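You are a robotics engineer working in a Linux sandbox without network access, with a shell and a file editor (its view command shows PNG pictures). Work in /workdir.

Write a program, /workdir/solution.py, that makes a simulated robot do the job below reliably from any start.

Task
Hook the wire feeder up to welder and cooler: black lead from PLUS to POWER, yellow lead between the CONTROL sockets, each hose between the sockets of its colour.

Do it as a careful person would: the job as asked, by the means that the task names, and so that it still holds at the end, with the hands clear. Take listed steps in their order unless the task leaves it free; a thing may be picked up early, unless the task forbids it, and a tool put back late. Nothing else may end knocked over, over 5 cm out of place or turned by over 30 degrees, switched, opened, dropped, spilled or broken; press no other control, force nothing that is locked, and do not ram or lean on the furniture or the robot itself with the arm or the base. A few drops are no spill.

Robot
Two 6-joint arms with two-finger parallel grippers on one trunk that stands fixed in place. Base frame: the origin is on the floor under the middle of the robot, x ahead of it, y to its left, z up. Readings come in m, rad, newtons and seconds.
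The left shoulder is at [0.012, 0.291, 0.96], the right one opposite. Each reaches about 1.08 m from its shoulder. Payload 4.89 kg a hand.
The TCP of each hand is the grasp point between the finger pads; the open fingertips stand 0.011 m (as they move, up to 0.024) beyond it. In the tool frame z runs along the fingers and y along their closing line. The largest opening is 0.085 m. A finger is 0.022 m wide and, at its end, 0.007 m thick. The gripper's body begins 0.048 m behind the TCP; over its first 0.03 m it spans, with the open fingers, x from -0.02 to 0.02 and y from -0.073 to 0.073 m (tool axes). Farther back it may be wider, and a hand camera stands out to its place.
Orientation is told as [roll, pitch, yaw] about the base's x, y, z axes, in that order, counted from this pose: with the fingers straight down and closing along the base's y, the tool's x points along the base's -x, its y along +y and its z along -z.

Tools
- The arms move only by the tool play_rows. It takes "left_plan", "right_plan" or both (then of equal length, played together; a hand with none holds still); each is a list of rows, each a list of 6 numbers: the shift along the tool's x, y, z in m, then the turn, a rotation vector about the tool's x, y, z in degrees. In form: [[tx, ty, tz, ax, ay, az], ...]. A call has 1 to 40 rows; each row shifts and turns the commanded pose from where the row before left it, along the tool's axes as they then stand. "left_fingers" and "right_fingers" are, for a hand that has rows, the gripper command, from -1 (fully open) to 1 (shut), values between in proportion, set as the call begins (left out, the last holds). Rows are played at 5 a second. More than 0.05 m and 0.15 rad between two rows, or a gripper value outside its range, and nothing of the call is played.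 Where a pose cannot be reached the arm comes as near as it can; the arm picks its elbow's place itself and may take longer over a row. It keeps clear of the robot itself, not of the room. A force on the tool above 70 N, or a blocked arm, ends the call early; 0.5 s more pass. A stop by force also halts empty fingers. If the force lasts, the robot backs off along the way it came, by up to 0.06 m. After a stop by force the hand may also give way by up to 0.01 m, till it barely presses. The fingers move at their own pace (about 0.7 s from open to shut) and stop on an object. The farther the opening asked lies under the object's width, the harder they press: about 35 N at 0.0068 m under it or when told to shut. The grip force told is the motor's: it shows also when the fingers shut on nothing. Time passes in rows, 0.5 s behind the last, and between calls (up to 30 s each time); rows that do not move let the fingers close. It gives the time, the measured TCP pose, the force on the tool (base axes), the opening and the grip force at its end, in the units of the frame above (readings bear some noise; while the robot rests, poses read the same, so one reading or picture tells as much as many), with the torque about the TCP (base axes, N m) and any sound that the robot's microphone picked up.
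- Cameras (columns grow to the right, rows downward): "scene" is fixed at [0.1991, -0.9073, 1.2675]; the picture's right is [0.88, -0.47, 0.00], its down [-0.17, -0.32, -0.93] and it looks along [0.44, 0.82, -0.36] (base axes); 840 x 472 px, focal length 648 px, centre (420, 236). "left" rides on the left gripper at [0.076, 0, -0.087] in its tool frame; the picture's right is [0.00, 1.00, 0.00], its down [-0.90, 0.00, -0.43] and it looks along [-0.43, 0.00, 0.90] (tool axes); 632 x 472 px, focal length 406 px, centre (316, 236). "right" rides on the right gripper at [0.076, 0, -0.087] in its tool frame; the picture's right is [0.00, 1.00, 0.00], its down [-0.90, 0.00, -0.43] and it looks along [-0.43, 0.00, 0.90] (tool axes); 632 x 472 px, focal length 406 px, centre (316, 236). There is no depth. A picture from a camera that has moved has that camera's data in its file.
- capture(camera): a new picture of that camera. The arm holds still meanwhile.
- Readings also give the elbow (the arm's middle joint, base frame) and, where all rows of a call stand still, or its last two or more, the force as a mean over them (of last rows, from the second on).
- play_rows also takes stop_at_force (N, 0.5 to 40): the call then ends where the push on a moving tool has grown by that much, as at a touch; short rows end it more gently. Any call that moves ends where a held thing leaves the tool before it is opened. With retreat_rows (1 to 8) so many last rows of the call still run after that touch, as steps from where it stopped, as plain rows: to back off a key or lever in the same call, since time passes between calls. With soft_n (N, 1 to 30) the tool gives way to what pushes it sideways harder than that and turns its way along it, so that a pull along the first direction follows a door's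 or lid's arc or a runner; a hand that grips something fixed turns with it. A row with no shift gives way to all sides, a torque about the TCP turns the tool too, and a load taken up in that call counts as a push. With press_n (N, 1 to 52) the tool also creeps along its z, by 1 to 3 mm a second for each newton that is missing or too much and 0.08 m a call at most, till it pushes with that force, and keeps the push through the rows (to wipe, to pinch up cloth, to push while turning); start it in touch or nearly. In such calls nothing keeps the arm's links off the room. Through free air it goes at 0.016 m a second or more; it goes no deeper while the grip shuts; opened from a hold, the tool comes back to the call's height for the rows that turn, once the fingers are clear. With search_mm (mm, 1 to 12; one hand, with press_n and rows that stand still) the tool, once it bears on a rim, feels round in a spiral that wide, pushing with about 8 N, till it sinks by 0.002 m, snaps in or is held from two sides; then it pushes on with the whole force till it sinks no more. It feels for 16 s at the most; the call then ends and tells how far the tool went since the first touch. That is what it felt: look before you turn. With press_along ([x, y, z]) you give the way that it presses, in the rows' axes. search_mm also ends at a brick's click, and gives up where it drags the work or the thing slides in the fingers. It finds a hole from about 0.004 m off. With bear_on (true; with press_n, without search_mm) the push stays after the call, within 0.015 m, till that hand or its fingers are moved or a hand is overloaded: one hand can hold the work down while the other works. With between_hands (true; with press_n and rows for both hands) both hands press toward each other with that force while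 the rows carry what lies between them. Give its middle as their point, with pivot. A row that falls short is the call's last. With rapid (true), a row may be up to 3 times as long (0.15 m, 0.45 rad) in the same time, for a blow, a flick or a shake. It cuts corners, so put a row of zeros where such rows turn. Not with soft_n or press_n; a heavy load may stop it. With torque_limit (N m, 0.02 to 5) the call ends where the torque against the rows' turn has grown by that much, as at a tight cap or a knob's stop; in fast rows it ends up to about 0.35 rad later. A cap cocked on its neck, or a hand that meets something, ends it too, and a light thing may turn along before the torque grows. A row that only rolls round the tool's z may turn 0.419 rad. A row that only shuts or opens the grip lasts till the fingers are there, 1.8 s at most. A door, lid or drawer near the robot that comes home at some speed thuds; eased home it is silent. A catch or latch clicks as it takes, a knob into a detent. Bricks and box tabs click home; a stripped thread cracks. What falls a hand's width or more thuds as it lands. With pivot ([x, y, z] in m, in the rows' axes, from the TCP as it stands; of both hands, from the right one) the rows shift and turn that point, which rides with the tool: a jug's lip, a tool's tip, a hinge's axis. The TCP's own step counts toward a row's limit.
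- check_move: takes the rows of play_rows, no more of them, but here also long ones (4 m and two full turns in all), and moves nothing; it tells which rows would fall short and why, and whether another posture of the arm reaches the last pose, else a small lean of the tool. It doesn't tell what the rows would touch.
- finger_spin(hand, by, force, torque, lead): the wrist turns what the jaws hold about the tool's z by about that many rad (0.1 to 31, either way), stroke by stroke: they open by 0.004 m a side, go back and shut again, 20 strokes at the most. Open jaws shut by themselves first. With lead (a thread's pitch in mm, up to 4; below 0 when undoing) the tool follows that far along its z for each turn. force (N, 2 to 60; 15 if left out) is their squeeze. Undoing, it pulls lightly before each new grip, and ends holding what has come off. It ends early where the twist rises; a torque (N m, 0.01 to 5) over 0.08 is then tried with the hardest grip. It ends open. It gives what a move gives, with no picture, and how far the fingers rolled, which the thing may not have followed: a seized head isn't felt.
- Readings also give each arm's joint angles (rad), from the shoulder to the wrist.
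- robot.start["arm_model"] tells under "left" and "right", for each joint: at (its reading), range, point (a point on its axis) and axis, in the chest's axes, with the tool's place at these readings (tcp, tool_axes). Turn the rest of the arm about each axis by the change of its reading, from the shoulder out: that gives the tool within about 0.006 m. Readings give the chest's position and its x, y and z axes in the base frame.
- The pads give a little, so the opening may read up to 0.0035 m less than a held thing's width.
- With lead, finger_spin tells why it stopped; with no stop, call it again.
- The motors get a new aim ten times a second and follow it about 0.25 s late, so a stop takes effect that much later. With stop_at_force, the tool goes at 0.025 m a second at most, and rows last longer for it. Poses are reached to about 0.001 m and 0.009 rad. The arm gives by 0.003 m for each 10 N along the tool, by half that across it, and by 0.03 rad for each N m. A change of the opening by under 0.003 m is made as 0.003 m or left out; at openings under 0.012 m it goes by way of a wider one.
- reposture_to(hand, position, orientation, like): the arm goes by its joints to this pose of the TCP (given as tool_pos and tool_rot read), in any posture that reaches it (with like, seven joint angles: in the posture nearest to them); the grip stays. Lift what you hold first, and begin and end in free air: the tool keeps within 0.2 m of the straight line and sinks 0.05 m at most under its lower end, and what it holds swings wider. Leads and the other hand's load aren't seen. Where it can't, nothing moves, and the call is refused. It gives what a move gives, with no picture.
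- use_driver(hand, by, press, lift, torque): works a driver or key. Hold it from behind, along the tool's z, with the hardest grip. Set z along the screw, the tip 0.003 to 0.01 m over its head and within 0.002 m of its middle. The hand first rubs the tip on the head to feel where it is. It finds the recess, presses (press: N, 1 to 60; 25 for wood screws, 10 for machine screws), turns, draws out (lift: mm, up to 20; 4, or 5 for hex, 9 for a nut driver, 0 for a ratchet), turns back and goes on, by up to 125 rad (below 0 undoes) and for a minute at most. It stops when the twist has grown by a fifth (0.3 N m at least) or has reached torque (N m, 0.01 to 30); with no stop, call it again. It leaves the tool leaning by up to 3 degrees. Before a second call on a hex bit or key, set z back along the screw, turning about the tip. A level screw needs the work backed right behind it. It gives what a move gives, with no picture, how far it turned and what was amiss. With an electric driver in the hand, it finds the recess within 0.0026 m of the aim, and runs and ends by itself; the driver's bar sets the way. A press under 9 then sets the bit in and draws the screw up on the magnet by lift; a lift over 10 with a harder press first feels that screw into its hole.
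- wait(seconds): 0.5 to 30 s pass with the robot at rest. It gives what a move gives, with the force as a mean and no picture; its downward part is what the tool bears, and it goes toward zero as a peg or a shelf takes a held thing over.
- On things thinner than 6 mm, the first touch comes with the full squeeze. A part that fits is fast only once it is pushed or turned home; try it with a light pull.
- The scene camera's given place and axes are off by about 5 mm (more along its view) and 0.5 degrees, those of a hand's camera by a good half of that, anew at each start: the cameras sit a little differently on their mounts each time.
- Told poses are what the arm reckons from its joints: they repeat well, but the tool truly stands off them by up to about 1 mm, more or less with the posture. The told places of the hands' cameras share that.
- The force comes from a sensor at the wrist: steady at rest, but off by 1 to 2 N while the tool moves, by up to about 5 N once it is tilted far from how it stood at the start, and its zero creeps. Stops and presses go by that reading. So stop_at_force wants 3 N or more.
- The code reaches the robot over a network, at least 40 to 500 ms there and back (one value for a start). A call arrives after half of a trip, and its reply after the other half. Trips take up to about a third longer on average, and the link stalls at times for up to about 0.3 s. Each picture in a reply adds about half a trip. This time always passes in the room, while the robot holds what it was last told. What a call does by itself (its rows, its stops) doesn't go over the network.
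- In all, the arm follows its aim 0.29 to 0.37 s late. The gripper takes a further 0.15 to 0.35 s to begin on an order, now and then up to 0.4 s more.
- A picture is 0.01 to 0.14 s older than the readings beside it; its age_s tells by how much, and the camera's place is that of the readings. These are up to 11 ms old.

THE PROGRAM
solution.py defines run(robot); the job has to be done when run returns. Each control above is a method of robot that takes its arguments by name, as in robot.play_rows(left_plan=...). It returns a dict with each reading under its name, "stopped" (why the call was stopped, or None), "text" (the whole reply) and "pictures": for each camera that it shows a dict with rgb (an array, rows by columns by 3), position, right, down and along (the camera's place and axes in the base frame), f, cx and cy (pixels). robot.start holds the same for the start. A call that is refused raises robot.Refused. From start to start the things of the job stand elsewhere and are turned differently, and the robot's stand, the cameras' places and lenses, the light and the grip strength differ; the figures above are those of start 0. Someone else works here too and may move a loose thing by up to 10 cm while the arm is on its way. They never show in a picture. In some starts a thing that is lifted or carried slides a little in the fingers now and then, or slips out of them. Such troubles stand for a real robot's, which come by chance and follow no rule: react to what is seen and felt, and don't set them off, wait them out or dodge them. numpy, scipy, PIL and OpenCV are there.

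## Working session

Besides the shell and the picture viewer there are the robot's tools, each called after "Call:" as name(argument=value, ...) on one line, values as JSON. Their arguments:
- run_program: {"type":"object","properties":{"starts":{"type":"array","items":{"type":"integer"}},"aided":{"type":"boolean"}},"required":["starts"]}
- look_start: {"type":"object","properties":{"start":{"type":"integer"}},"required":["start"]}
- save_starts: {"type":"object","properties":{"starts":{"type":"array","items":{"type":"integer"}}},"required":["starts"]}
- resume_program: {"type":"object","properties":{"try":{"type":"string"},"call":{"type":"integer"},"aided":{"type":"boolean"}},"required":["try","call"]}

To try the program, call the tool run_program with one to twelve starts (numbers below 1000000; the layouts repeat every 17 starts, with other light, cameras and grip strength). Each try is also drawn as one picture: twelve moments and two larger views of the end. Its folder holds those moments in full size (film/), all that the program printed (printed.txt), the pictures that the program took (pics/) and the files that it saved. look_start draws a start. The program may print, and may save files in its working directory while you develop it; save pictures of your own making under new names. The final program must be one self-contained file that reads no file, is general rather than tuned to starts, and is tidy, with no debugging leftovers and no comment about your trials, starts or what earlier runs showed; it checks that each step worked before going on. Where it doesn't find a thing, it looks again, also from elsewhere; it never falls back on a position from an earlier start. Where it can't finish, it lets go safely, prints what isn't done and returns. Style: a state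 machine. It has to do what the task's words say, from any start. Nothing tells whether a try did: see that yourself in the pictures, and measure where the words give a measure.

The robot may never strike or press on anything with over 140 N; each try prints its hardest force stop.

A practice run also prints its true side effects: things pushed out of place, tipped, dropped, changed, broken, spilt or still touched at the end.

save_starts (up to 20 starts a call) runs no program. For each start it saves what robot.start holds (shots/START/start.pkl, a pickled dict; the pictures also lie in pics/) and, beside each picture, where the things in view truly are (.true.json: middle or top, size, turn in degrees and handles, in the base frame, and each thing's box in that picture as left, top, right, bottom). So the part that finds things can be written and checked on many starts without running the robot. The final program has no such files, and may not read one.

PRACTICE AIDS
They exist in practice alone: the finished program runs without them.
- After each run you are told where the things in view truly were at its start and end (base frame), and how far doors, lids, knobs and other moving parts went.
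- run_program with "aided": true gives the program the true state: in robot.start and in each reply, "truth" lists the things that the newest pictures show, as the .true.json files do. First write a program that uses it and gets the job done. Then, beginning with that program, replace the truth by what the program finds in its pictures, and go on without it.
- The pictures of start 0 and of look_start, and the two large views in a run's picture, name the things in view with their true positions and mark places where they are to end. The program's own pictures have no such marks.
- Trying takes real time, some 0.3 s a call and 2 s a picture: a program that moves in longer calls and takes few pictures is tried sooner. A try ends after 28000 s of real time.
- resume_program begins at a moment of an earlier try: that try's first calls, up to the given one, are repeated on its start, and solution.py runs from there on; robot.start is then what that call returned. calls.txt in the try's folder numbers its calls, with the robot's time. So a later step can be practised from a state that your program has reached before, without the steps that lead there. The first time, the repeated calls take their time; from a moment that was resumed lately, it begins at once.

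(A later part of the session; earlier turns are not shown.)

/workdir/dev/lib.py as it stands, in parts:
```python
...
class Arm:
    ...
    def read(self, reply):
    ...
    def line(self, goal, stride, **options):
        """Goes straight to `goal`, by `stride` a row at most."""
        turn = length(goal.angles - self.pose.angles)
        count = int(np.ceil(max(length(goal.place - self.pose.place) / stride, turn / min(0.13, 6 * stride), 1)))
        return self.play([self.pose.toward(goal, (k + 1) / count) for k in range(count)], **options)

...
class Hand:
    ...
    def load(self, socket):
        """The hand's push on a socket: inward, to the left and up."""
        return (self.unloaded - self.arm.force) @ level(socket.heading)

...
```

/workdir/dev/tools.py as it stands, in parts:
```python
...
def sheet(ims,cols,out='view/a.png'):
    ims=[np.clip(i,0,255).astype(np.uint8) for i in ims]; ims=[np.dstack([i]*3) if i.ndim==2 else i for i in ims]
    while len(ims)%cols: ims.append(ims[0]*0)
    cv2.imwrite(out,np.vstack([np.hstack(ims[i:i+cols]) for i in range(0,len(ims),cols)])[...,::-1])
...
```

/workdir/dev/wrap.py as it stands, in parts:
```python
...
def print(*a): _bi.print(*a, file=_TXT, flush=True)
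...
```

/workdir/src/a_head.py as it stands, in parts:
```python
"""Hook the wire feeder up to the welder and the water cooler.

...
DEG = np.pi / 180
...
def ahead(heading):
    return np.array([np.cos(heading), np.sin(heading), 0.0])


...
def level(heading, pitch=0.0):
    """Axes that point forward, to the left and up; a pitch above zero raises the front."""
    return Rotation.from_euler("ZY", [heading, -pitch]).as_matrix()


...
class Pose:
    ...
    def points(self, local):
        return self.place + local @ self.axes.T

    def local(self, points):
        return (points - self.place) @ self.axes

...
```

```bash
cd /workdir; cat src/c_plugs.py
```

```text
# ---------------------------------------------------------------- seeing leads

@dataclass(frozen=True)
class Shape:
    """A plug's profile; lengths are counted back from the tip of its pin."""
    pin: float                # where the pin ends and the body begins
    front: float              # where the coloured sleeve begins
    shoulder: float           # where the sleeve starts to taper
    length: float
    radius: float
    neck: float               # radius at the taper's end
    cable: float              # radius of the cable
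    grip: float               # best place for the pads


HOSE = Shape(0.014, 0.021, 0.044, 0.052, 0.0078, 0.0049, 0.0035, 0.032)
SHAPES = {"black": Shape(0.013, 0.0145, 0.056, 0.064, 0.0100, 0.0050, 0.0040, 0.036),
          "yellow": Shape(0.010, 0.017, 0.0445, 0.052, 0.0093, 0.0043, 0.0030, 0.030),
          "blue": HOSE, "red": HOSE}
FINGER_ROW = 278              # the hand's own fingers show below this picture row


@dataclass
class Plug:
    colour: str
    middle: np.ndarray        # the point of its axis at shape.grip
    heading: float
    pitch: float = 0.0        # above zero with the pin raised
    score: float = 0.0

    @property
    def shape(self):
        return SHAPES[self.colour]

    @property
    def axes(self):
        return level(self.heading, self.pitch)

    @property
    def pose(self):
        return Pose(self.middle, self.axes)

    def at(self, station):
        return self.middle + np.multiply.outer(self.shape.grip - np.asarray(station), self.axes[:, 0])

    def moved(self, change):
        """Shifted forward, left and up, and turned in heading and pitch."""
        shift = change[0] * ahead(self.heading) + change[1] * leftward(self.heading) + change[2] * UP
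        return replace(self, middle=self.middle + shift, heading=self.heading + change[3], pitch=self.pitch + change[4])


def disc(radius):
    size = 2 * max(1, int(round(radius))) + 1
    return cv2.getStructuringElement(cv2.MORPH_ELLIPSE, (size, size))


class BenchView(View):
    """A view of the bench that tells, pixel by pixel, which lead it shows."""

    def __init__(self, picture, mount, bench_z, solids=()):
        super().__init__(picture, mount)
        self.bench_z = bench_z
        self.backdrop = np.ones(self.rgb.shape[:2], np.uint8)     # where no solid shows
        for corners in solids:
            self.hide(corners)
        self.open = self.backdrop.copy()
        self.open[FINGER_ROW:] = 0
        smooth = cv2.GaussianBlur(self.rgb, (0, 0), 0.7)
        red, green, blue = cv2.split(smooth)
        top = smooth.max(2) + 10
        greenish, warm = (green - (red + blue) / 2) / top, (red - blue) / top
        bench = (self.open > 0) & (abs(greenish) < 0.05) & (warm > 0.15) & (top > 70)
        if bench.sum() > 500:
            greenish -= np.median(greenish[bench])
        self.leads = {
            "yellow": np.maximum(ramp(greenish, 0.04, 0.10),
                                 ramp(blue / (green + 1), 0.33, 0.22) * ramp(greenish, -0.01, 0.03) * ramp(top, 50, 70)),
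            "red": ramp(-greenish, 0.11, 0.19) * (warm > 0),
            "blue": ramp(-warm, 0.05, 0.2)}
        self.leads["black"] = self.blackness(red, blue)
        self.things = np.maximum.reduce(list(self.leads.values()))
        self.edges = {"yellow": 2.2 * (green - (red + blue) / 2), "red": red - 1.4 * green,
                      "blue": blue - 0.5 * red - 0.3 * green,
                      "black": -22 * np.sqrt(np.maximum(red - 0.5 * blue, 1)), "brass": 250 * (red - 2 * blue) / (red + 30)}

    def hide(self, corners):
        corners = corners[self.depth(corners) > 0.02]
        if len(corners) >= 3:
            outline = cv2.convexHull(np.clip(self.project(corners), -5000, 5000).astype(np.int32))
            cv2.fillConvexPoly(self.backdrop, outline, 0)

    def blackness(self, red, blue):
        """Black is darker and less warm than the bench beside it; a shadow is darker but warmer."""
        reach = self.depth(self.on_plane(self.centre * [1, 0.6], self.bench_z * UP, UP))
        kernel = disc(0.016 * self.f / max(reach, 0.12) / 2)
        coloured = np.maximum.reduce(list(self.leads.values()))
        coloured = cv2.dilate(coloured, disc(1.5))

        def beside(channel):
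            small = cv2.resize(channel * (1 - coloured), None, fx=0.5, fy=0.5, interpolation=cv2.INTER_AREA)
            return cv2.resize(cv2.morphologyEx(small, cv2.MORPH_CLOSE, kernel), channel.shape[::-1])

        bench_red, bench_blue = beside(red), beside(blue)
        darker = ramp((red - 0.5 * blue + 5) / (np.maximum(bench_red - 0.5 * bench_blue, 0) + 5), 0.72, 0.55)
        cooler = cv2.GaussianBlur((bench_red - bench_blue) / (bench_red + 1) - (red - blue) / (red + 1), (0, 0), 0.8)
        return darker * ramp(cooler, -0.03, 0.05) * (1 - coloured)

    def sees(self, pixels):
        return self.shows(pixels, 1) & (sample(self.open, pixels) > 0)

    def thing_at(self, points, but=None):
        pixels = self.project(points)
        things = sample(self.things, pixels)
        if but:
            things *= 1 - sample(cv2.dilate(self.leads[but], disc(2)), pixels)
        return np.where(self.sees(pixels), things, 1.0)

    def lead_at(self, colour, points, unseen):
        pixels = self.project(points)
        return np.where(self.sees(pixels), sample(self.leads[colour], pixels), unseen)


def plug_scores(view, colour, middles, forwards):
    """How much like a plug each middle with each forward direction looks, 1 at best."""
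    shape = SHAPES[colour]
    middles, forwards = middles[:, None, None], forwards[None, :, None]
    across = unit(np.cross(forwards, middles - view.place))

    def mean(stations, offsets, unseen):
        station, offset = grid(stations, offsets).T[..., None]
        return view.lead_at(colour, middles + (shape.grip - station) * forwards + offset * across, unseen).mean(-1)

    sleeve = np.linspace(shape.front + 0.002, shape.shoulder - 0.001, 5)
    r = shape.radius
    body = np.minimum(mean(sleeve, [-0.72 * r, 0], 0.4), mean(sleeve, [0.72 * r, 0], 0.4))
    flanks = mean(sleeve, [-r - 0.0035, r + 0.0035], 0.3)
    nose = mean([shape.front - 0.011], [-0.8 * r, 0.8 * r], 0.3)
    tail = shape.length + np.array([0.004, 0.010, 0.016])
    cable = mean(tail, [0], 0.5)
    neck = mean(tail + 0.004, [-0.9 * r, 0.9 * r], 0.3)
    return (body - 0.7 * flanks - 0.4 * nose + 0.35 * cable - 0.4 * neck) / 1.35


def plug_likeness(view, plug):
    return plug_scores(view, plug.colour, plug.middle[None], plug.axes.T[:1])[0, 0]


def spot_plugs(view, colour):
    """Likely plugs of one colour, placed as if they lay on the bench, the best first."""
    shape = SHAPES[colour]
    rows, columns = np.nonzero((view.leads[colour] * view.open)[::2, ::2] > 0.5)
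    middles = view.on_plane(2.0 * np.column_stack([columns, rows]), (view.bench_z + shape.radius) * UP, UP)
    middles = middles[(view.depth(middles) > 0.05) & (view.depth(middles) < 0.7)]
    middles = middles[np.unique(np.round(middles[:, :2] / 0.002), axis=0, return_index=True)[1]]
    around = np.pad(CIRCLE[::5], ((0, 0), (0, 1))) * shape.radius
    filled, wider = (view.lead_at(colour, middles[:, None] + k * around, 0.35).mean(1) for k in (0.75, 1.8))
    order = np.argsort(0.5 * wider - filled)[:900]
    middles = middles[order[filled[order] > 0.5]]
    forwards = np.array([ahead(heading) for heading in np.arange(0, 360, 7.5) * DEG])
    scores, plugs = plug_scores(view, colour, middles, forwards), []
    for k in np.argsort(-scores.max(1)):
        if scores[k].max() < 0.4 or len(plugs) == 6:
            break
        if all(length(middles[k] - plug.middle) > 0.02 for plug in plugs):
            plugs.append(Plug(colour, middles[k], bearing(forwards[scores[k].argmax()]), 0.0, scores[k].max()))
    return plugs


def outline_of(view, plug, rims, count):
    """Points on the outline of a turned part with these rims (station, radius), in the plug's axes,
    their pixels and the outline's normals."""
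    local = np.concatenate([np.column_stack([np.full(len(CIRCLE), plug.shape.grip - s), CIRCLE * r]) for s, r in rims])
    pose = plug.pose
    pixels = view.project(pose.points(local))
    hull = cv2.convexHull(pixels.astype(np.float32), returnPoints=False)[:, 0]
    hull = np.r_[hull, hull[0]]
    run = np.r_[0, np.cumsum(length(np.diff(pixels[hull], axis=0)))]
    steps = np.linspace(0, run[-1], count, endpoint=False)
    points = np.column_stack([np.interp(steps, run, local[hull, k]) for k in range(3)])
    flat = view.project(pose.points(points))
    normals = unit(np.roll(flat, -1, 0) - np.roll(flat, 1, 0) + 1e-9)[:, ::-1] * [1, -1]
    return points, flat, normals * np.sign(((flat - flat.mean(0)) * normals).sum(1))[:, None]


def visible_outlines(view, plug):
    """The parts of a plug's outline that should show as edges, each with the image to seek them in."""
    shape, scale = plug.shape, view.f / max(view.depth(plug.middle), 0.05)
    sleeve = outline_of(view, plug, [(shape.front, shape.radius), (shape.shoulder, shape.radius), (shape.length, shape.neck)], 90)
    cable = view.project(plug.at(shape.length + np.arange(0, 0.014, 0.001)))
    keep = cKDTree(cable).query(sleeve[1])[0] > (shape.cable + 0.0015) * scale
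    if plug.colour != "black":
        return [(view.edges[plug.colour], *(part[keep] for part in sleeve))]
    # Black merges with its own shadow underneath and with the machines behind it.
    keep &= (sleeve[0][:, 2] > -0.35 * shape.radius) & (sample(view.backdrop, sleeve[1] + 3 * sleeve[2]) > 0)
    pin = outline_of(view, plug, [(0, 0.003), (0.002, 0.0045), (shape.pin, 0.0045)], 45)
    clear = np.array([cv2.pointPolygonTest(sleeve[1].astype(np.float32), tuple(pixel), True) < -1 for pixel in pin[1]])
    clear &= sample(view.backdrop, pin[1]) > 0
    return [(view.edges["black"], *(part[keep] for part in sleeve)), (view.edges["brass"], *(part[clear] for part in pin))]


def trace_outline(view, plug, reach):
    """Outline points, their normals, the edges found along these within `reach`, and their weights."""
    span = np.clip(reach * view.f / view.depth(plug.middle), 2, 25)
    offsets, traces = np.arange(-span - 2, span + 2, 0.2), []
    for image, points, flat, normals in visible_outlines(view, plug):
        values = sample(image, flat[:, None] + normals[:, None] * offsets[:, None])
        fall = -gaussian_filter1d(values, 4, axis=1, order=1, mode="nearest") / 0.2
        best = (fall * np.exp(-0.5 * (offsets / span) ** 2)).argmax(1)
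        strength = fall[np.arange(len(best)), best]
        weights = ramp(strength, 1, 12) * (view.shows(flat, 3) & (strength > 3) & (abs(offsets[best]) < span))
        traces.append((points, normals, flat + normals * offsets[best][:, None], weights))
    return [np.concatenate(column) for column in zip(*traces)]


def fit_plug(views, plug, spread, reaches=(0.005, 0.003, 0.0015, 0.001)):
    """Fits a plug's outline in all views. `spread` is how far it may differ from `plug`, in the
    terms of Plug.moved. The score is the share of the outline that matches, in the worst view."""
    def misses(p):
        pose = plug.moved(p).pose
        return [((view.project(pose.points(points)) - found) * normals).sum(1) + p[5]
                for view, (points, normals, found, _) in zip(views, traces)]

    def residuals(p):
        return np.concatenate([miss * trace[3] for miss, trace in zip(misses(p), traces)] + [2.0 * p / spread])

    def soft_edges(squares):
        """A Cauchy loss for the edges, a plain one for the expected pose."""
        grown = 1 + squares
        loss = np.array([np.log(grown), 1 / grown, -1 / grown ** 2])
        loss[:, -6:] = [squares[-6:], np.ones(6), np.zeros(6)]
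        return loss

    spread, p = np.r_[spread, 0.3], np.zeros(6)
    for reach in reaches:
        traces = [trace_outline(view, plug.moved(p), reach) for view in views]
        p = least_squares(residuals, p, loss=soft_edges, f_scale=max(0.6, reach * 700), x_scale=spread, max_nfev=15).x
    share = min(((abs(miss) < 1.2) & (trace[3] > 0)).sum() / max(len(miss), 15) for miss, trace in zip(misses(p), traces))
    return replace(plug.moved(p), score=share)


ON_BENCH = np.array([0.01, 0.01, 0.0002, 20 * DEG, 0.5 * DEG])
ANYWHERE = np.array([0.01, 0.01, 0.008, 20 * DEG, 15 * DEG])
IN_HAND = np.array([0.006, 0.002, 0.004, 1 * DEG, 12 * DEG])
IN_SOCKET = np.array([0.004, 0.003, 0.003, 5 * DEG, 5 * DEG])


def find_plugs(view, colour):
    """The loose plugs of one colour that a view shows, the clearest first."""
    plugs = []
    for guess in spot_plugs(view, colour):
        plug = fit_plug([view], guess, ON_BENCH)
        plugs.append(replace(plug, score=(plug_likeness(view, plug) + plug.score) / 2))
    plugs.sort(key=lambda plug: -plug.score)
    return [p for k, p in enumerate(plugs) if all(length(p.middle - q.middle) > 0.012 for q in plugs[:k])]


def triangulate(first, second, guess):
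    """Where a plug that the first view shows is along its line of sight: a stiff cable may hold it off the bench."""
    ray = unit(first.place - guess.middle)
    middles = guess.middle + np.arange(0, 0.066, 0.003)[:, None] * ray / ray[2]
    forwards = unit(guess.axes[:, 0] + np.linspace(-0.6, 0.6, 9)[:, None] * ray)
    scores = plug_scores(second, guess.colour, middles, forwards)
    k, j = np.unravel_index(scores.argmax(), scores.shape)
    raised = Plug(guess.colour, middles[k], bearing(forwards[j]), np.arcsin(forwards[j, 2]))
    return max((fit_plug([first, second], start, ANYWHERE) for start in (guess, raised)), key=lambda plug: plug.score)


def settle_plug(views, plug):
    """The closest fit of a plug, laid flat on the bench where the views bear that out."""
    plug = fit_plug(views, plug, ANYWHERE)
    resting = views[0].bench_z + plug.shape.radius
    if max(plug.at([plug.shape.front, plug.shape.shoulder])[:, 2]) < resting + 0.002:
        return fit_plug(views, replace(plug, middle=np.r_[plug.middle[:2], resting], pitch=0.0), ON_BENCH, (0.002, 0.001))
    return plug


def trace_cable(view, plug):
    """Places and headings (toward the plug) along its cable, 1 cm apart, as far back as it shows."""
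    ridge = cv2.distanceTransform((view.leads[plug.colour] > 0.4).astype(np.uint8), cv2.DIST_L2, 3)
    place, heading, trace = plug.at(plug.shape.length + 0.003), plug.heading, []
    place[2] = view.bench_z + plug.shape.cable
    turns, missed = np.arange(-30, 31, 3) * DEG, 0
    while len(trace) < 16 and missed < 3:
        ways = np.array([ahead(heading + turn) for turn in turns])
        pixels = view.project(place - ways[:, None] * np.array([0.006, 0.010, 0.014])[:, None])
        inside = sample(ridge, pixels) * view.sees(pixels)
        best = np.argmax(inside.mean(1) - 0.5 * abs(turns))
        place, heading = place - 0.01 * ways[best], heading + turns[best]
        missed = 0 if inside[best].min() > 1 else missed + 1
        if not missed:
            trace.append((place, heading))
    return trace
```

```bash
cd /workdir; cat src/d_arm.py src/e_room.py; cat dev/wrap.py dev/brief.sh dev/show.py dev/tools.py dev/ed.py
```

```text
# ---------------------------------------------------------------- the arm

WIDEST = 0.085
PAD = 0.011                   # half the width of a finger
LEAN = 18 * DEG               # keeps the gripper's body off the machines' upper faces
CAMERA = np.array([0.076, 0.0, -0.087])
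CAMERA_DIP = 64.6 * DEG       # below the horizon, with the fingers straight down


def fingertip(opening):
    """How far the fingertips stand beyond the TCP."""
    return np.interp(opening, [0.016, 0.025, 0.035, 0.05, WIDEST], [0.0233, 0.0229, 0.022, 0.02, 0.011])


def lowest(opening, lean):
    """How far the lowest corner of a finger lies under the TCP."""
    return fingertip(opening) * np.cos(lean) + PAD * abs(np.sin(lean))


def hand_points(opening):
    """Points on the outside of the hand, its camera and the wrist, in the tool's axes."""
    tip, half = fingertip(opening), opening / 2
    sides = np.array([-1, 0, 1])
    heights, thick, wide = zip((-0.095, 0.02, 0.066), (-0.075, 0.02, 0.074), (-0.062, 0.02, 0.074),
                               (tip - 0.051, 0.02, half + 0.033), (tip - 0.037, 0.014, half + 0.014),
                               (tip - 0.02, PAD, half + 0.011), (tip, PAD, half + 0.008))
    fingers = [grid(np.linspace(-1, 1, 5) * np.interp(z, heights, thick), sides * np.interp(z, heights, wide), [z])
               for z in np.linspace(heights[0], tip, 25)]
    front = grid([-0.053], np.linspace(-0.03, 0.03, 5), [-0.087, -0.105, -0.124])
    camera = grid([0.066, 0.098], np.linspace(-0.047, 0.047, 5), [-0.086, -0.118])
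    wrist = [np.column_stack([CIRCLE[::3] * radius, np.full(20, z)]) for radius, z in (
        (0.038, -0.075), (0.038, -0.11), (0.042, -0.14), (0.05, -0.17), (0.06, -0.2), (0.07, -0.24), (0.07, -0.3))]
    return np.concatenate(fingers + [front, camera] + wrist)


class Arm:
    """One arm: its last readings, its moves and its reach."""

    def __init__(self, robot, side):
        self.robot, self.side = robot, side
        self.model = {key: np.array(value) for key, value in robot.start["arm_model"][side].items()}
        self.chest = Pose(np.array(robot.start["chest position"]), np.array(robot.start["chest axes"]).T)
        self.snaps = 0        # how often a latch has been heard
        self.read(robot.start)

    def read(self, reply):
        def reading(name):
            return np.array(reply[f"{self.side}_{name}"], float)

        self.pose = Pose(reading("tool_pos"), Rotation.from_euler("xyz", reading("tool_rot")).as_matrix() @ FINGERS_DOWN)
        self.force = reading("mean force" if f"{self.side}_mean force" in reply else "force")
        self.opening = float(reading("opening"))
        self.joints = reading("joint angles")
        self.stopped = reply["stopped"]
        self.snaps += "snap" in str(reply.get("heard", ""))

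    def play(self, poses, opening=None, rest=0, **options):
        """Plays one row for each pose and `rest` still rows. False where the call was stopped."""
        rows = [[*last.local(pose.place).tolist(), *(turn_between(last.axes, pose.axes) / DEG).tolist()]
                for last, pose in zip([self.pose] + poses, poses)] + [[0.0] * 6] * rest
        if opening is not None:
            options[f"{self.side}_fingers"] = float(np.clip(1 - 2 * opening / WIDEST, -1, 1))
        for first in range(0, len(rows), 40):
            self.read(self.robot.play_rows(**{f"{self.side}_plan": rows[first:first + 40]}, **options))
            if self.stopped:
                return False
        return True

    def line(self, goal, stride, **options):
        """Goes straight to `goal`, by `stride` a row at most."""
        turn = length(goal.angles - self.pose.angles)
        count = int(np.ceil(max(length(goal.place - self.pose.place) / stride, turn / min(0.13, 6 * stride), 1)))
        return self.play([self.pose.toward(goal, (k + 1) / count) for k in range(count)], **options)

    def nudge(self, shift, stride=0.003, **options):
        return self.line(self.pose.shifted(shift), stride, **options)

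    def settle(self, goal):
        """Takes out what is left between the measured pose and `goal`."""
        for _ in range(3):
            if length(goal.place - self.pose.place) > 0.0004 or length(turn_between(goal.axes, self.pose.axes)) > 0.006:
                self.line(goal, 0.005, rest=1)

    def fingers(self, opening):
        return self.play([], opening, rest=3)

    def picture(self):
        return self.robot.capture(camera=self.side)["pictures"][self.side]

    def reaches(self, goal):
        """Whether the arm gets to `goal` from its posture, with its joints off their limits."""
        model, joints, goal = self.model, self.joints.copy(), self.chest.inverse @ goal
        twist = wrap(self.pose.angles[0]) - (self.chest @ goal).angles[0]
        joints[-1] += twist
        for _ in range(40):
            link, screws = Pose(np.zeros(3), np.eye(3)), []
            for point, axis, angle in zip(model["point"], model["axis"], joints - model["at"]):
                screws.append((link.points(point), link.axes @ axis))
                turned = spin(axis * angle)
                link = link @ Pose(point - turned @ point, turned)
            tool = link @ Pose(model["tcp"], model["tool_axes"].T)
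            miss = np.r_[goal.place - tool.place, 0.3 * tool.axes @ turn_between(tool.axes, goal.axes)]
            if length(miss) < 0.001:
                spare = np.minimum(joints - model["range"][:, 0], model["range"][:, 1] - joints)
                return bool((spare[length(model["axis"]) > 0] > 0.2).all())
            slopes = np.array([np.r_[np.cross(axis, tool.place - point), 0.3 * axis] for point, axis in screws])
            step = slopes @ np.linalg.solve(slopes.T @ slopes + 1e-4 * np.eye(6), miss)
            joints += step * min(1, 0.3 / abs(step).max())
        return False


class Room:
    """Knows where the bench and the machines are, and takes the hand round them."""

    def __init__(self, arm, machines):
        self.arm, self.machines = arm, machines
        self.load = np.zeros((0, 3))          # points of what the hand holds, in the tool's axes
        self.update()

    def update(self):
        machines = self.machines.values()
        self.boxes = [box for machine in machines for box in machine.boxes]
        self.heading = bearing(sum(ahead(machine.heading) for machine in machines))
        self.bench_z = np.mean([machine.centre[2] for machine in machines]) - SOCKET_HEIGHT

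    def gaps(self, poses, opening=None):
        """For each pose, the hand's distance from the machines and its height over the bench:
        of the hand as it is now, with its load, or else of the bare hand with that opening."""
        local = hand_points(opening) if opening else np.concatenate([hand_points(self.arm.opening), self.load])
        points = np.array([pose.points(local) for pose in poses])
        return np.min([box.distance(points).min(1) for box in self.boxes], 0), points[..., 2].min(1) - self.bench_z

    def allows(self, pose, margin, opening=None):
        return self.gaps([pose], opening)[0][0] >= margin and self.arm.reaches(pose)

    def travel(self, goal, **options):
        """Takes the hand to `goal` by a way that keeps clear, more slowly where there is little room."""
        start, away = self.arm.pose, -ahead(self.heading)
        gaps, heights = self.gaps([start, goal])
        least_gap, least_height = min(0.02, gaps.min() - 0.002), min(0.065, heights.min() - 0.002)
        detours = [0.05 * away + 0.02 * UP, 0.1 * away + 0.04 * UP, 0.17 * away + 0.08 * UP, 0.1 * away + 0.25 * UP]
        routes = [[]] + [[start.shifted(d), goal.shifted(d)] for d in detours]
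        for vias in routes:
            stops, poses = [start, *vias, goal], []
            for a, b in zip(stops, stops[1:]):
                count = int(np.ceil(max(length(b.place - a.place) / 0.006, length(b.angles - a.angles) / 0.025, 1)))
                poses += [a.toward(b, (k + 1) / count) for k in range(count)]
            gaps, heights = self.gaps(poses)
            if gaps.min() >= least_gap and heights.min() >= least_height and all(map(self.arm.reaches, vias)):
                rows, k = [], 0
                while k < len(poses) - 1:
                    rows.append(poses[k])
                    k += int(np.clip(gaps[k:k + 10].min() / 0.01, 1, min(5, 1 + (len(poses) - k) // 3, k + 2)))
                return self.arm.play(rows + [goal], **options) and length(self.arm.pose.place - goal.place) < 0.01
        return False


def viewpoint(target, heading, dip, distance, lean):
    """The pose from which the camera sees `target` that far off, looking down by `dip`."""
    axes = facing(wrap(heading), lean)
    return Pose(target - distance * level(heading, -dip)[:, 0] - axes @ CAMERA, axes)



# ---- development wrapper (never part of the final file)
import pickle as _pickle, traceback as _tb, time as _time
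np.set_printoptions(suppress=True, linewidth=200)
_LOG = []
import builtins as _bi
_TXT = open('log.txt', 'w')
def print(*a): _bi.print(*a, file=_TXT, flush=True)
_S = {'clock': 0, 'truth': [], 'state': '', 'job': None, 'set': []}
def _mm(x): return np.round(np.asarray(x) * 1e3, 1).tolist()
def _true_plugs(colour=None):
    out = []
    for t in _S['truth'] or []:
        if 'plug' in t['name'] and (colour is None or t['name'].startswith(colour)):
            c = t['name'].split()[0]; h = (t['yaw'] + 90) * DEG; p = (t.get('tilt', 90) - 90) * DEG
            out.append(Plug(c, np.array(t['centre']) + level(h, p)[:, 0] * (SHAPES[c].length / 2 - SHAPES[c].grip), h, p))
    return out
def _vs(p):
    T = _true_plugs(p.colour)
    if not T: return ''
    t = min(T, key=lambda t: length(t.middle - p.middle))
    return f"err {_mm(t.pose.local(p.middle))} h {wrap(p.heading - t.heading) / DEG:.1f} p {t.pitch / DEG:.1f}"
class _Proxy:
    def __init__(s, r): s.r = r; s.start = r.start; s.Refused = r.Refused; s.n = 0; _S['proxy'] = s
    def play_rows(s, **k):
        s.n += 1; rep = s.r.play_rows(**k); _S['clock'] = rep['clock']; _S['rep'] = rep
        if rep['stopped'] and k.get('stop_at_force', 99) > 5 or rep.get('heard') or 'leant' in rep['text'] or 'search_mm' in k:
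            print(f"   [{s.n}] stop:", str(rep['stopped'])[:70], 'heard:', rep.get('heard'), 'LEANT' * ('leant' in rep['text']))
        return rep
    def capture(s, **k):
        s.n += 1; rep = s.r.capture(**k); _S['truth'] = rep.get('truth'); j = _S['job']
        pic = dict(rep['pictures'][k['camera']]); pic['rgb'] = cv2.imencode('.png', np.ascontiguousarray(pic['rgb']))[1]
        m = j.eyes.survey.mount if j.eyes else Pose(np.zeros(3), np.eye(3)); held = j.hand and j.hand.held
        _LOG.append(dict(n=s.n, state=_S['state'], picture=pic, truth=rep.get('truth'), pose=(j.arm.pose.place, j.arm.pose.axes), opening=j.arm.opening,
            mount=(m.place, m.axes), colour=j.lead.sockets[0].colour if j.lead else None, held=(held.place, held.axes) if held else None,
            machines={n: [(r.colour, r.centre, r.heading) for r in m.rings] for n, m in j.room.machines.items()} if j.room else None,
            bench=j.room.bench_z if j.room else None, plugged=[(q.name, q.colour, q.centre, q.heading, q.fill is not Fill.EMPTY) for q in j.sockets]))
        return rep
    def __getattr__(s, name): return getattr(s.r, name)
def _fmt(x, j):
    if isinstance(x, Plug):
        if j.hand.held is not None:
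            c = j.hand.plug; return f"sc {x.score:.2f} d {_mm(c.pose.local(x.middle))} dp {(x.pitch - c.pitch) / DEG:.1f} {_vs(x)}"
        m = min((q for q in j.sockets if q.colour == x.colour), key=lambda q: length(q.centre - x.middle))
        return f"{x.colour} sc {x.score:.2f} at {np.round(Pose(m.centre - SOCKET_HEIGHT * UP, level(m.heading)).local(x.middle) * 1e3).astype(int).tolist()} {m.name[0]}.{m.name.split()[1]} h {wrap(x.heading - m.heading) / DEG:.0f} p {x.pitch / DEG:.0f} {_vs(x)}"
    if isinstance(x, Grip): return f"grip open {x.opening * 1e3:.0f} lean {x.pose.angles[1] / DEG:.0f} clutter {x.clutter:.2f}"
    if isinstance(x, np.ndarray): return str(np.round(x, 1).tolist())
    if isinstance(x, float): return f"{x * 1e3:.1f}"
    if isinstance(x, (list, tuple)): return '; '.join(_fmt(y, j) for y in x if not isinstance(y, View))
    if isinstance(x, Socket): return x.name
    return str(x)
def note(tag, *things): print(f"   [{_S['proxy'].n}] {tag}", *[_fmt(t, _S['job']) for t in things])
def _spy(cls, name, state=False):
    f = getattr(cls, name)
    def g(o, *a, **k):
        if state: _S['state'] = name
        r = f(o, *a, **k); j = _S['job']
        if state:
            if name not in ('choose', 'park'): print(f"[{_S['proxy'].n}] t={_S['clock']:.0f} {name} -> {r.name}")
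            if name == 'survey' and j.room:
                m = j.eyes.survey.mount
                print('   mount', _mm(m.place), np.round(turn_between(np.eye(3), m.axes) / DEG, 2), 'bench', _mm(j.room.bench_z),
                      [(n, round(m.heading / DEG, 1), _mm([r.centre[2] - 0.785 for r in m.rings])) for n, m in j.room.machines.items()])
        elif name == 'setback': _S['set'].append(j.lead.name[:3] + ':' + j.state.name)
        else: note(name, r)
        return r
    setattr(cls, name, g)
for _n in _STATES: _spy(Job, _n, True)
_spy(Eyes, 'search'); _spy(Job, 'pair_up'); _spy(Hand, 'plug_grip'); _spy(Job, 'setback')
def run(robot):
    j = Job(_Proxy(robot)); _S['job'] = j
    try: j.run()
    except Exception: print(_tb.format_exc()); _bi.print(_tb.format_exc()[-600:])
    _bi.print('RESULT', [q.name for q in j.sockets if q.fill is not Fill.HOME], ' '.join(_S['set']), 'rounds', j.rounds, 'clock', round(_S['clock']))
    _pickle.dump(_LOG, open('log.pkl', 'wb'))
#!/bin/bash
# brief.sh run from_call to_call width
awk -v a=${2:-0} -v b=${3:-99999} '{ if (match($0,/\[[0-9]+\]/)) n=substr($0,RSTART+1,RLENGTH-2)+0; if (n>=a && n<=b) print }' /workdir/runs/$1/log.txt | grep -v -E "\] (push|search [a-z]|pair_up|roll|neck)|heard: snap|^\[" | sed -E 's/, /,/g; s/ err .*//; s/^ +//; s/stopped in row [0-9]+ \(right hand\): //' | cut -c1-${4:-120}
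exec(open('dev/tools.py').read())
# show.py run:n run:n ... (the pictures at or just before those calls; top 330 rows)
ims=[];cache={}
for a in sys.argv[1:]:
    run,n=a.split(':'); L=cache.setdefault(run,load(run)); e=[e for e in L if e['n']<=int(n)][-1]
    im=np.ascontiguousarray(np.clip(255*(pic(e)['rgb'][:400]/255)**0.8,0,255).astype(np.uint8)); cv2.putText(im,f"{run[4:]} {e['n']}",(5,395),0,0.6,(0,255,0),2); ims.append(cv2.resize(im,None,fx=0.7,fy=0.7,interpolation=cv2.INTER_AREA))
sheet(ims,3)
import pickle,sys,time,glob,os,subprocess
os.chdir('/workdir')
_s=''.join(open(f).read() for f in sorted(glob.glob('src/*.py'),key=lambda f:f.split('/')[-1].replace('b2_','b~').replace('e2_','e~')))
exec(_s)
np.set_printoptions(suppress=True,linewidth=200)
def load(run): return pickle.load(open(f'runs/{run}/log.pkl','rb'))
def pic(e):
    p=dict(e['picture']); p['rgb']=cv2.imdecode(p['rgb'],1); return p
def machines(e): return {n:Machine(MODELS[n],[Ring(*r) for r in rs]) for n,rs in e['machines'].items()}
def bview(e,seated=False):
    solids=[b.corners for m in machines(e).values() for b in m.boxes]
    if seated:
        for n,c,ce,h,pl in e['plugged']:
            if pl: solids.append(Box(Pose(ce,level(h)),(-0.05,-0.009,-0.009),(0,0.009,0.009)).corners)
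    return BenchView(pic(e),Pose(*e['mount']),e['bench'],solids)
def true_plugs(e,colour=None):
    out=[]
    for t in e['truth'] or []:
        if 'plug' in t['name'] and (colour is None or t['name'].startswith(colour)):
            c=t['name'].split()[0]; h=(t['yaw']+90)*DEG; p=(t.get('tilt',90)-90)*DEG
            out.append(Plug(c,np.array(t['centre'])+level(h,p)[:,0]*(SHAPES[c].length/2-SHAPES[c].grip),h,p))
    return out
def crop(im,c,r=70,z=3):
    im=np.clip(im,0,255).astype(np.uint8)
    if im.ndim==2: im=np.dstack([im]*3)
    M=np.array([[z,0,z*(r-c[0])],[0,z,z*(r-c[1])]],float)
    return cv2.warpAffine(im,M,(2*r*z,2*r*z),flags=cv2.INTER_CUBIC)
def draw(im,px,c,r=70,z=3,col=(0,255,0)):
    for p in px: cv2.circle(im,tuple(np.round((p-c+r)*z).astype(int).tolist()),1,col,-1)
    return im
def sheet(ims,cols,out='view/a.png'):
    ims=[np.clip(i,0,255).astype(np.uint8) for i in ims]; ims=[np.dstack([i]*3) if i.ndim==2 else i for i in ims]
    while len(ims)%cols: ims.append(ims[0]*0)
    cv2.imwrite(out,np.vstack([np.hstack(ims[i:i+cols]) for i in range(0,len(ims),cols)])[...,::-1])
def note(*a): pass
def sub(p,*pairs):
    p='/workdir/'+p; s=open(p).read()
    for a,b in zip(pairs[::2],pairs[1::2]):
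        assert s.count(a)==1,(p,a,s.count(a))
        s=s.replace(a,b)
    open(p,'w').write(s)
```

```bash
cd /workdir; cat src/b2_machines.py; ls runs; ls runs/10* | head -30
```

```text
def label_likeness(view, centre, heading, word):
    """How well the lettering over a socket matches `word`, 1 at best."""
    def cropped(ink):
        rows, columns = np.nonzero(ink > 0.5 * (ink.max() + np.median(ink)))
        patch = ink[rows.min():rows.max() + 1, columns.min():columns.max() + 1]
        return cv2.GaussianBlur(cv2.resize(patch, (96, 24), interpolation=cv2.INTER_AREA), (0, 0), 1.5).ravel()

    field = np.stack(np.meshgrid(np.arange(-0.031, 0.031, 0.00025), np.arange(0.042, 0.020, -0.00025)), -1)
    seen = sample(whiteness(view), view.project(on_panel(centre, heading, field)))
    written = cv2.putText(np.zeros((120, 500), np.uint8), word, (20, 90), cv2.FONT_HERSHEY_SIMPLEX, 3, 255, 12)
    return np.corrcoef(cropped(seen), cropped(written.astype(np.float32)))[0, 1] if np.ptp(seen) > 10 else 0.0


# ---------------------------------------------------------------- the machines

@dataclass(frozen=True)
class Model:
    colours: tuple
    pitch: float              # between neighbouring sockets
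    width: float
    height: float             # with the handle
    knobs: bool = False


MODELS = {"feeder": Model(("black", "blue", "red", "yellow"), 0.056, 0.23, 0.14),
          "welder": Model(("black", "black", "yellow"), 0.064, 0.20, 0.305, knobs=True),
          "cooler": Model(("blue", "red"), 0.080, 0.175, 0.285)}
PLINTH, STEP, DEPTH = 0.097, 0.03, 0.27    # the socket panel's height, how far it stands out, a machine's depth


@dataclass
class Machine:
    model: Model
    rings: list               # from left to right

    @property
    def heading(self):
        return bearing(self.rings[-1].centre - self.rings[0].centre) + np.pi / 2

    @property
    def centre(self):
        return np.mean([ring.centre for ring in self.rings], 0)

    @property
    def boxes(self):
        frame = Pose(self.centre - SOCKET_HEIGHT * UP, level(self.heading))
        half = self.model.width / 2
        boxes = [Box(frame, (0, -half, 0), (DEPTH, half, PLINTH)),
                 Box(frame, (STEP, -half, 0), (DEPTH, half, self.model.height))]
        return boxes + [Box(frame, (0.008, -0.07, 0.15), (STEP, 0.07, 0.195))] * self.model.knobs


def group_rings(rings):
    """Tells the machines by the colours and the spacing of their sockets."""
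    machines, rings = {}, list(rings)
    for name, model in MODELS.items():
        best = 0.009
        for group in combinations(rings, len(model.colours)):
            if tuple(sorted(ring.colour for ring in group)) != model.colours:
                continue
            left = leftward(bearing(sum(ahead(ring.heading) for ring in group)))
            machine = Machine(model, sorted(group, key=lambda ring: -ring.centre @ left))
            places = np.array([ring.centre for ring in machine.rings])
            misfit = length(np.diff(places, axis=0) + model.pitch * left).mean() / np.sqrt(len(group))
            if misfit < best:
                best, machines[name] = misfit, machine
        if name in machines:
            rings = [ring for ring in rings if not any(ring is taken for taken in machines[name].rings)]
    return machines


class Survey:
    """Places the sockets, and with them the camera on its mount, from all sightings together."""

    def __init__(self):
        self.mount = Pose(np.zeros(3), np.eye(3))
        self.rings, self.sightings = [], []

    def add(self, picture):
        view = View(picture, self.mount)
        for seen in find_rings(view):
            gaps = [length(seen.centre - ring.centre) if ring.colour == seen.colour else 1 for ring in self.rings]
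            if min(gaps, default=1) > 0.025:
                gaps.append(0)
                self.rings.append(seen)
            self.sightings.append((view.told, int(np.argmin(gaps)), view.camera.local(seen.centre), view.f))
        if self.sightings:
            self.adjust()
        return view

    def adjust(self):
        told, index, seen, f = zip(*self.sightings)
        places, axes = np.array([pose.place for pose in told]), np.array([pose.axes for pose in told])
        index, seen, f = np.array(index), np.array(seen), np.array(f)
        depth = seen[:, 2:]
        across, along = np.hypot(0.0003, 0.4 * depth / f[:, None]), 0.0005 + 0.03 * depth ** 2

        def residuals(p):
            local = (np.einsum("ni,nij->nj", p[7:].reshape(-1, 3)[index] - places, axes) - p[:3]) @ spin(p[3:6])
            return np.r_[((local[:, :2] * depth / local[:, 2:] - seen[:, :2]) / across).ravel(),
                         ((local[:, 2:] - depth * (1 + p[6])) / along).ravel(),
                         p[:3] / 0.003, p[3:6] / 0.006, p[6] / 0.005]

        start = np.r_[self.mount.place, turn_between(np.eye(3), self.mount.axes), 0,
                      np.ravel([ring.centre for ring in self.rings])]
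        p = least_squares(residuals, start, loss="soft_l1", x_scale="jac").x
        self.mount = Pose(p[:3], spin(p[3:6]))
        for ring, centre in zip(self.rings, p[7:].reshape(-1, 3)):
            ring.centre = centre

    def close_sightings(self, ring):
        return sum(self.rings[index] is ring and seen[2] < 0.35 for _, index, seen, _ in self.sightings)


002_start0
003_start0
004_start0
005_start3
006_start3
007_start0
007_start1
007_start2
007_start3
008_start3
008_start4
009_start3
009_start4
009_start5
009_start6
010_start10
010_start11
010_start12
010_start13
010_start14
010_start15
010_start16
010_start6
010_start7
010_start8
010_start9ls: cannot access 'runs/10*': No such file or directory
```

```bash
cd /workdir; for s in 6 7 8 9 10 11 12 13 14 15 16; do echo -n "$s: "; grep RESULT runs/010_start$s/printed.txt; done; dev/brief.sh 010_start7 0 9999 150 | grep -v -E "touch|opening|likeness" | head -70
```

```text
6: RESULT [] red:INSERT red:AIM blu:INSERT blu:INSERT blu:CARRY rounds 1 clock 935
7: RESULT [] yel:FREE red:FREE blu:FREE blu:CARRY blu:CARRY blu:FREE rounds 1 clock 994
8: RESULT [] bla:INSERT bla:INSERT red:FREE blu:FREE blu:CARRY blu:CARRY rounds 1 clock 942
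9: RESULT [] red:INSERT blu:GRIP blu:GRIP blu:FREE rounds 1 clock 781
10: RESULT ['welder CONTROL'] yel:GRIP yel:GRIP yel:FREE yel:GRIP yel:GRIP yel:FREE yel:GRIP yel:GRIP yel:FREE yel:CARRY yel:CARRY yel:FREE yel:FIND yel:GRIP yel:GRIP yel:FREE yel:FIND yel:GRIP yel:FIND yel:GRIP yel:FIND yel:FIND yel:GRIP yel:FIND yel:GRIP yel:FIND yel:GRIP yel:FIND yel:GRIP yel:FIND rounds 3 clock 1586
11: RESULT [] bla:INSERT red:INSERT blu:FREE rounds 1 clock 827
12: RESULT [] red:INSERT red:PRESS blu:FREE blu:FREE blu:CARRY blu:FREE blu:INSERT blu:GRIP blu:INSERT rounds 1 clock 975
13: RESULT [] bla:INSERT bla:INSERT bla:INSERT yel:FREE yel:FREE red:INSERT blu:INSERT rounds 1 clock 1086
14: RESULT [] yel:GRIP yel:GRIP yel:FREE blu:INSERT rounds 1 clock 910
15: RESULT [] yel:INSERT yel:GRIP yel:GRIP yel:FREE yel:FREE yel:GRIP yel:FREE yel:FREE red:INSERT rounds 1 clock 1084
16: RESULT [] yel:INSERT red:INSERT blu:INSERT blu:INSERT rounds 1 clock 982
mount [-3.5,0.7,9.8] [ 0.15 -0.21 -0.07] bench 740.2 [('feeder',44.5,[0.3,0.4,0.2,0.3]),('welder',45.5,[0.4,0.4,0.4]),('cooler',40.5,[0.1,-0.1])]
[40] plug_grip grip open 32 lean 18 clutter 0.00
[52] hold sc 0.44 d [-0.3,-0.0,-0.0] dp 0.1
[77] plug_grip grip open 32 lean 18 clutter 0.00
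[89] hold sc 0.50 d [0.1,-0.0,0.1] dp -0.1
[114] plug_grip grip open 31 lean 18 clutter 0.00
[126] hold sc 0.46 d [-0.0,-0.4,-0.2] dp 0.0
[150] plug_grip grip open 31 lean 28 clutter 0.27
[152] cable grip open 18 lean 22 clutter 0.02 57.1 yellow sc 1.00 at [-91,-74,9] f.CONTROL h -1 p 0
yellow lead: the plug lay hemmed in
[173] plug_grip grip open 31 lean 18 clutter 0.00
[182] hold sc 0.72 d [0.1,0.1,-0.4] dp -0.5
[204] plug_grip grip open 22 lean 26 clutter 0.61
[206] cable grip open 19 lean 6 clutter 0.02 56.3 red sc 1.00 at [-89,51,8] f.OUT h -1 p 0
red hose: the plug lay hemmed in
[227] plug_grip grip open 28 lean 18 clutter 0.00
[239] hold sc 0.99 d [0.5,-0.0,0.1] dp -1.3
[265] plug_grip grip open 28 lean 18 clutter 0.00
[277] hold sc 0.96 d [-0.1,-0.0,-0.5] dp 0.1
[306] plug_grip None
[308] cable grip open 19 lean 6 clutter 0.09 96.3 blue sc 1.00 at [-90,6,8] f.IN h -1 p 0
[316] stop: the force on the tool changed by as mu heard: None 
blue hose: the plug lay hemmed in
[326] plug_grip grip open 28 lean 28 clutter 0.06
[336] stop: the force on the tool changed by as muc heard: None 
blue hose: the carry failed
[345] plug_grip grip open 28 lean 13 clutter 0.00
[352] stop: the force on the tool changed by as muc heard: None 
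blue hose: the carry failed
[353] stop: the force on the tool changed by as muc heard: None 
[363] plug_grip grip open 22 lean 18 clutter 0.20
[365] cable grip open 19 lean 6 clutter 0.00 67.6 blue sc 0.68 at [-90,-3,8] c.SUPPLY h 3 p 0
blue hose: the plug lay hemmed in
[384] plug_grip grip open 28 lean 18 clutter 0.00
[396] hold sc 0.80 d [0.1,-0.3,-0.3] dp 0.2
[420] plug_grip grip open 28 lean 16 clutter 0.00
[431] hold sc 0.79 d [0.1,0.6,-0.3] dp -0.2
[454] socket cooler RETURN -0.7 red sc 1.00 at [-19,0,46] c.RETURN h -1 p 1
[458] socket cooler SUPPLY -1.5 blue sc 1.00 at [-19,0,46] c.SUPPLY h -1 p 0
[462] socket feeder OUT -0.3 red sc 1.00 at [-18,-1,45] f.OUT h 2 p 1
[466] socket feeder IN -0.3 blue sc 1.00 at [-18,0,46] f.IN h -0 p -0
[470] socket feeder CONTROL -2.5 yellow sc 1.00 at [-22,-1,46] f.CONTROL h 3 p -0
[474] socket feeder POWER 0.6 black sc 1.00 at [-22,1,44] f.POWER h -1 p 1
[478] socket welder CONTROL -1.1 yellow sc 1.00 at [-21,-1,45] w.CONTROL h 2 p 0
[482] socket welder PLUS 0.7 black sc 1.00 at [-22,-1,45] w.PLUS h 1 p 1
```

```bash
cd /workdir; ls shots/10 shots/10/pics; python3 -c "
import json
t=json.load(open('shots/10/pics/000_scene.true.json'))
print(type(t))
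for x in (t if isinstance(t,list) else t.get('things',t)): print(str(x)[:260])
"
```

```text
shots/10:
pics
raw_left.png
raw_right.png
raw_scene.png
start.pkl

shots/10/pics:
000_left.json
000_left.png
000_left.true.json
000_right.json
000_right.png
000_right.true.json
000_scene.json
000_scene.png
000_scene.true.json
<class 'dict'>
{'name': 'black lead', 'centre': [0.326, -0.005, 0.746], 'corners': [[0.269, 0.032, 0.744], [0.288, -0.062, 0.744], [0.422, -0.04, 0.75], [0.389, 0.075, 0.75]], 'top_z': 0.751, 'box': [187, 293, 294, 347]}
{'name': 'black plug', 'centre': [0.417, 0.084, 0.75], 'size': [0.021, 0.021, 0.064], 'yaw': -74.0, 'tilt': 90, 'foot_top_z': [0.74, 0.761], 'box': [259, 283, 293, 300]}
{'name': 'black plug', 'centre': [0.451, -0.032, 0.75], 'size': [0.021, 0.021, 0.064], 'yaw': -74.0, 'tilt': 90, 'foot_top_z': [0.74, 0.761], 'box': [291, 306, 328, 325]}
{'name': 'yellow lead', 'centre': [0.535, -0.198, 0.746], 'corners': [[0.492, -0.153, 0.743], [0.488, -0.243, 0.744], [0.626, -0.252, 0.751], [0.617, -0.124, 0.749]], 'top_z': 0.752, 'box': [348, 320, 467, 379]}
{'name': 'yellow plug', 'centre': [0.64, -0.119, 0.749], 'size': [0.019, 0.019, 0.052], 'yaw': -79.0, 'tilt': 90, 'foot_top_z': [0.74, 0.759], 'box': [423, 310, 452, 326]}
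{'name': 'yellow plug', 'centre': [0.65, -0.251, 0.75], 'size': [0.019, 0.019, 0.052], 'yaw': -86.0, 'tilt': 87, 'foot_top_z': [0.739, 0.762], 'box': [464, 345, 498, 362]}
{'name': 'blue hose', 'centre': [0.64, -0.282, 0.745], 'corners': [[0.575, -0.293, 0.743], [0.615, -0.344, 0.743], [0.746, -0.28, 0.748], [0.679, -0.18, 0.748]], 'top_z': 0.748, 'box': [439, 329, 549, 399]}
{'name': 'blue plug', 'centre': [0.698, -0.166, 0.748], 'size': [0.016, 0.016, 0.052], 'yaw': -54.0, 'tilt': 90, 'foot_top_z': [0.74, 0.756], 'box': [473, 317, 491, 334]}
{'name': 'blue plug', 'centre': [0.765, -0.266, 0.748], 'size': [0.016, 0.016, 0.052], 'yaw': -53.0, 'tilt': 90, 'foot_top_z': [0.74, 0.756], 'box': [544, 337, 561, 356]}
{'name': 'red hose', 'centre': [0.804, -0.42, 0.745], 'corners': [[0.742, -0.402, 0.743], [0.774, -0.483, 0.743], [0.909, -0.438, 0.748], [0.86, -0.329, 0.748]], 'top_z': 0.748, 'box': [591, 351, 716, 430]}
{'name': 'red plug', 'centre': [0.882, -0.319, 0.748], 'size': [0.016, 0.016, 0.052], 'yaw': -66.0, 'tilt': 90, 'foot_top_z': [0.74, 0.756], 'box': [628, 339, 648, 357]}
{'name': 'red plug', 'centre': [0.931, -0.428, 0.748], 'size': [0.016, 0.016, 0.052], 'yaw': -66.0, 'tilt': 90, 'foot_top_z': [0.74, 0.756], 'box': [710, 368, 730, 387]}
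{'name': 'welder', 'centre': [0.648, 0.184, 0.891], 'size': [0.2, 0.27, 0.303], 'yaw': -40.0, 'tilt': 0, 'foot_top_z': [0.74, 1.043], 'box': [303, 108, 445, 288]}
```

```bash
cd /workdir; cat > dev/layouts.py <<'E'
exec(open('dev/tools.py').read())
import json
import matplotlib; matplotlib.use('Agg')
E
python3 -c "import matplotlib" ; cat > dev/layouts.py <<'E'
exec(open('dev/tools.py').read())
import json
# top view of all layouts, in the feeder's frame (machines at the top)
COL={'black':(0,0,0),'yellow':(220,190,0),'blue':(0,60,220),'red':(220,0,0)}
ims=[]
for s in range(17):
    T=json.load(open(f'shots/{s}/pics/000_scene.true.json'))
    T=T.get('things',T) if isinstance(T,dict) else T
    if s==0: print([t['name'] for t in T])
    f=[t for t in T if 'feeder' in t['name']][0]
    if s==0: print(f)
    h=(f['yaw']+90)*DEG
    F=Pose(np.array(f['centre']),level(h))
    im=np.full((230,440,3),235,np.uint8)
    def px(p):
        l=F.local(np.array(p)); return (int(220-l[1]*420),int(-(l[0]+0.06)*420))
    for t in T:
        c=t['name'].split()[0]
        if t['name'] in('welder','water cooler','cooler','wire feeder','feeder') or 'feeder' in t['name'] and 'size' in t:
            B=Pose(np.array(t['centre']),level(t['yaw']*DEG)); a,b,_=t['size']
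            cv2.polylines(im,[np.array([px(B.points(np.array([i*a/2,j*b/2,0]))) for i,j in((1,1),(1,-1),(-1,-1),(-1,1))])],True,(90,90,90),1)
        elif 'plug' in t['name']:
            hh=(t['yaw']+90)*DEG; a=np.array(t['centre'])
            cv2.line(im,px(a-0.026*ahead(hh)),px(a+0.026*ahead(hh)),COL[c],6)
        elif c in COL and 'corners' in t:
            cv2.polylines(im,[np.array([px(q) for q in t['corners']])],False,COL[c],1)
    cv2.putText(im,str(s),(5,220),0,0.7,(0,120,0),2); ims.append(im)
sheet(ims,4)
E
python3 dev/layouts.py
```

```text
['black lead', 'black plug', 'black plug', 'yellow lead', 'yellow plug', 'yellow plug', 'blue hose', 'blue plug', 'blue plug', 'red hose', 'red plug', 'red plug', 'welder', 'wire feeder']
{'name': 'wire feeder', 'centre': [0.87, -0.026, 0.808], 'size': [0.23, 0.27, 0.136], 'yaw': -47.0, 'tilt': 0, 'foot_top_z': [0.74, 0.876], 'box': [443, 192, 598, 325]}Traceback (most recent call last):
  File "<string>", line 1, in <module>
    import matplotlib
ModuleNotFoundError: No module named 'matplotlib'
Traceback (most recent call last):
  File "/workdir/dev/layouts.py", line 10, in <module>
    f=[t for t in T if 'feeder' in t['name']][0]
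      ~~~~~~~~~~~~~~~~~~~~~~~~~~~~~~~~~~~~~~~^^^
IndexError: list index out of range
```

```bash
cd /workdir; python3 - <<'E'
s=open('dev/layouts.py').read()
s=s.replace("""    T=json.load(open(f'shots/{s}/pics/000_scene.true.json'))
    T=T.get('things',T) if isinstance(T,dict) else T
""","""    T=[]
    for c in('scene','left','right'):
        J=json.load(open(f'shots/{s}/pics/000_{c}.true.json')); T+=J['things']
    if s>=6:
        for e in load(f'010_start{s}')[:12]: T+=[t for t in e['truth'] or []]
    if not any('feeder' in t['name'] for t in T): print(s,'no feeder',{t['name'] for t in T}); continue
""").replace("    if s==0: print([t['name'] for t in T])\n","").replace("    if s==0: print(f)\n","")
open('dev/layouts.py','w').write(s)
E
python3 dev/layouts.py
```

```text
1 no feeder {'black plug', 'blue plug', 'welder', 'blue hose', 'yellow lead', 'red plug', 'yellow plug', 'red hose', 'black lead'}
4 no feeder {'black plug', 'blue plug', 'welder', 'blue hose', 'yellow lead', 'red plug', 'yellow plug', 'red hose', 'black lead'}
```

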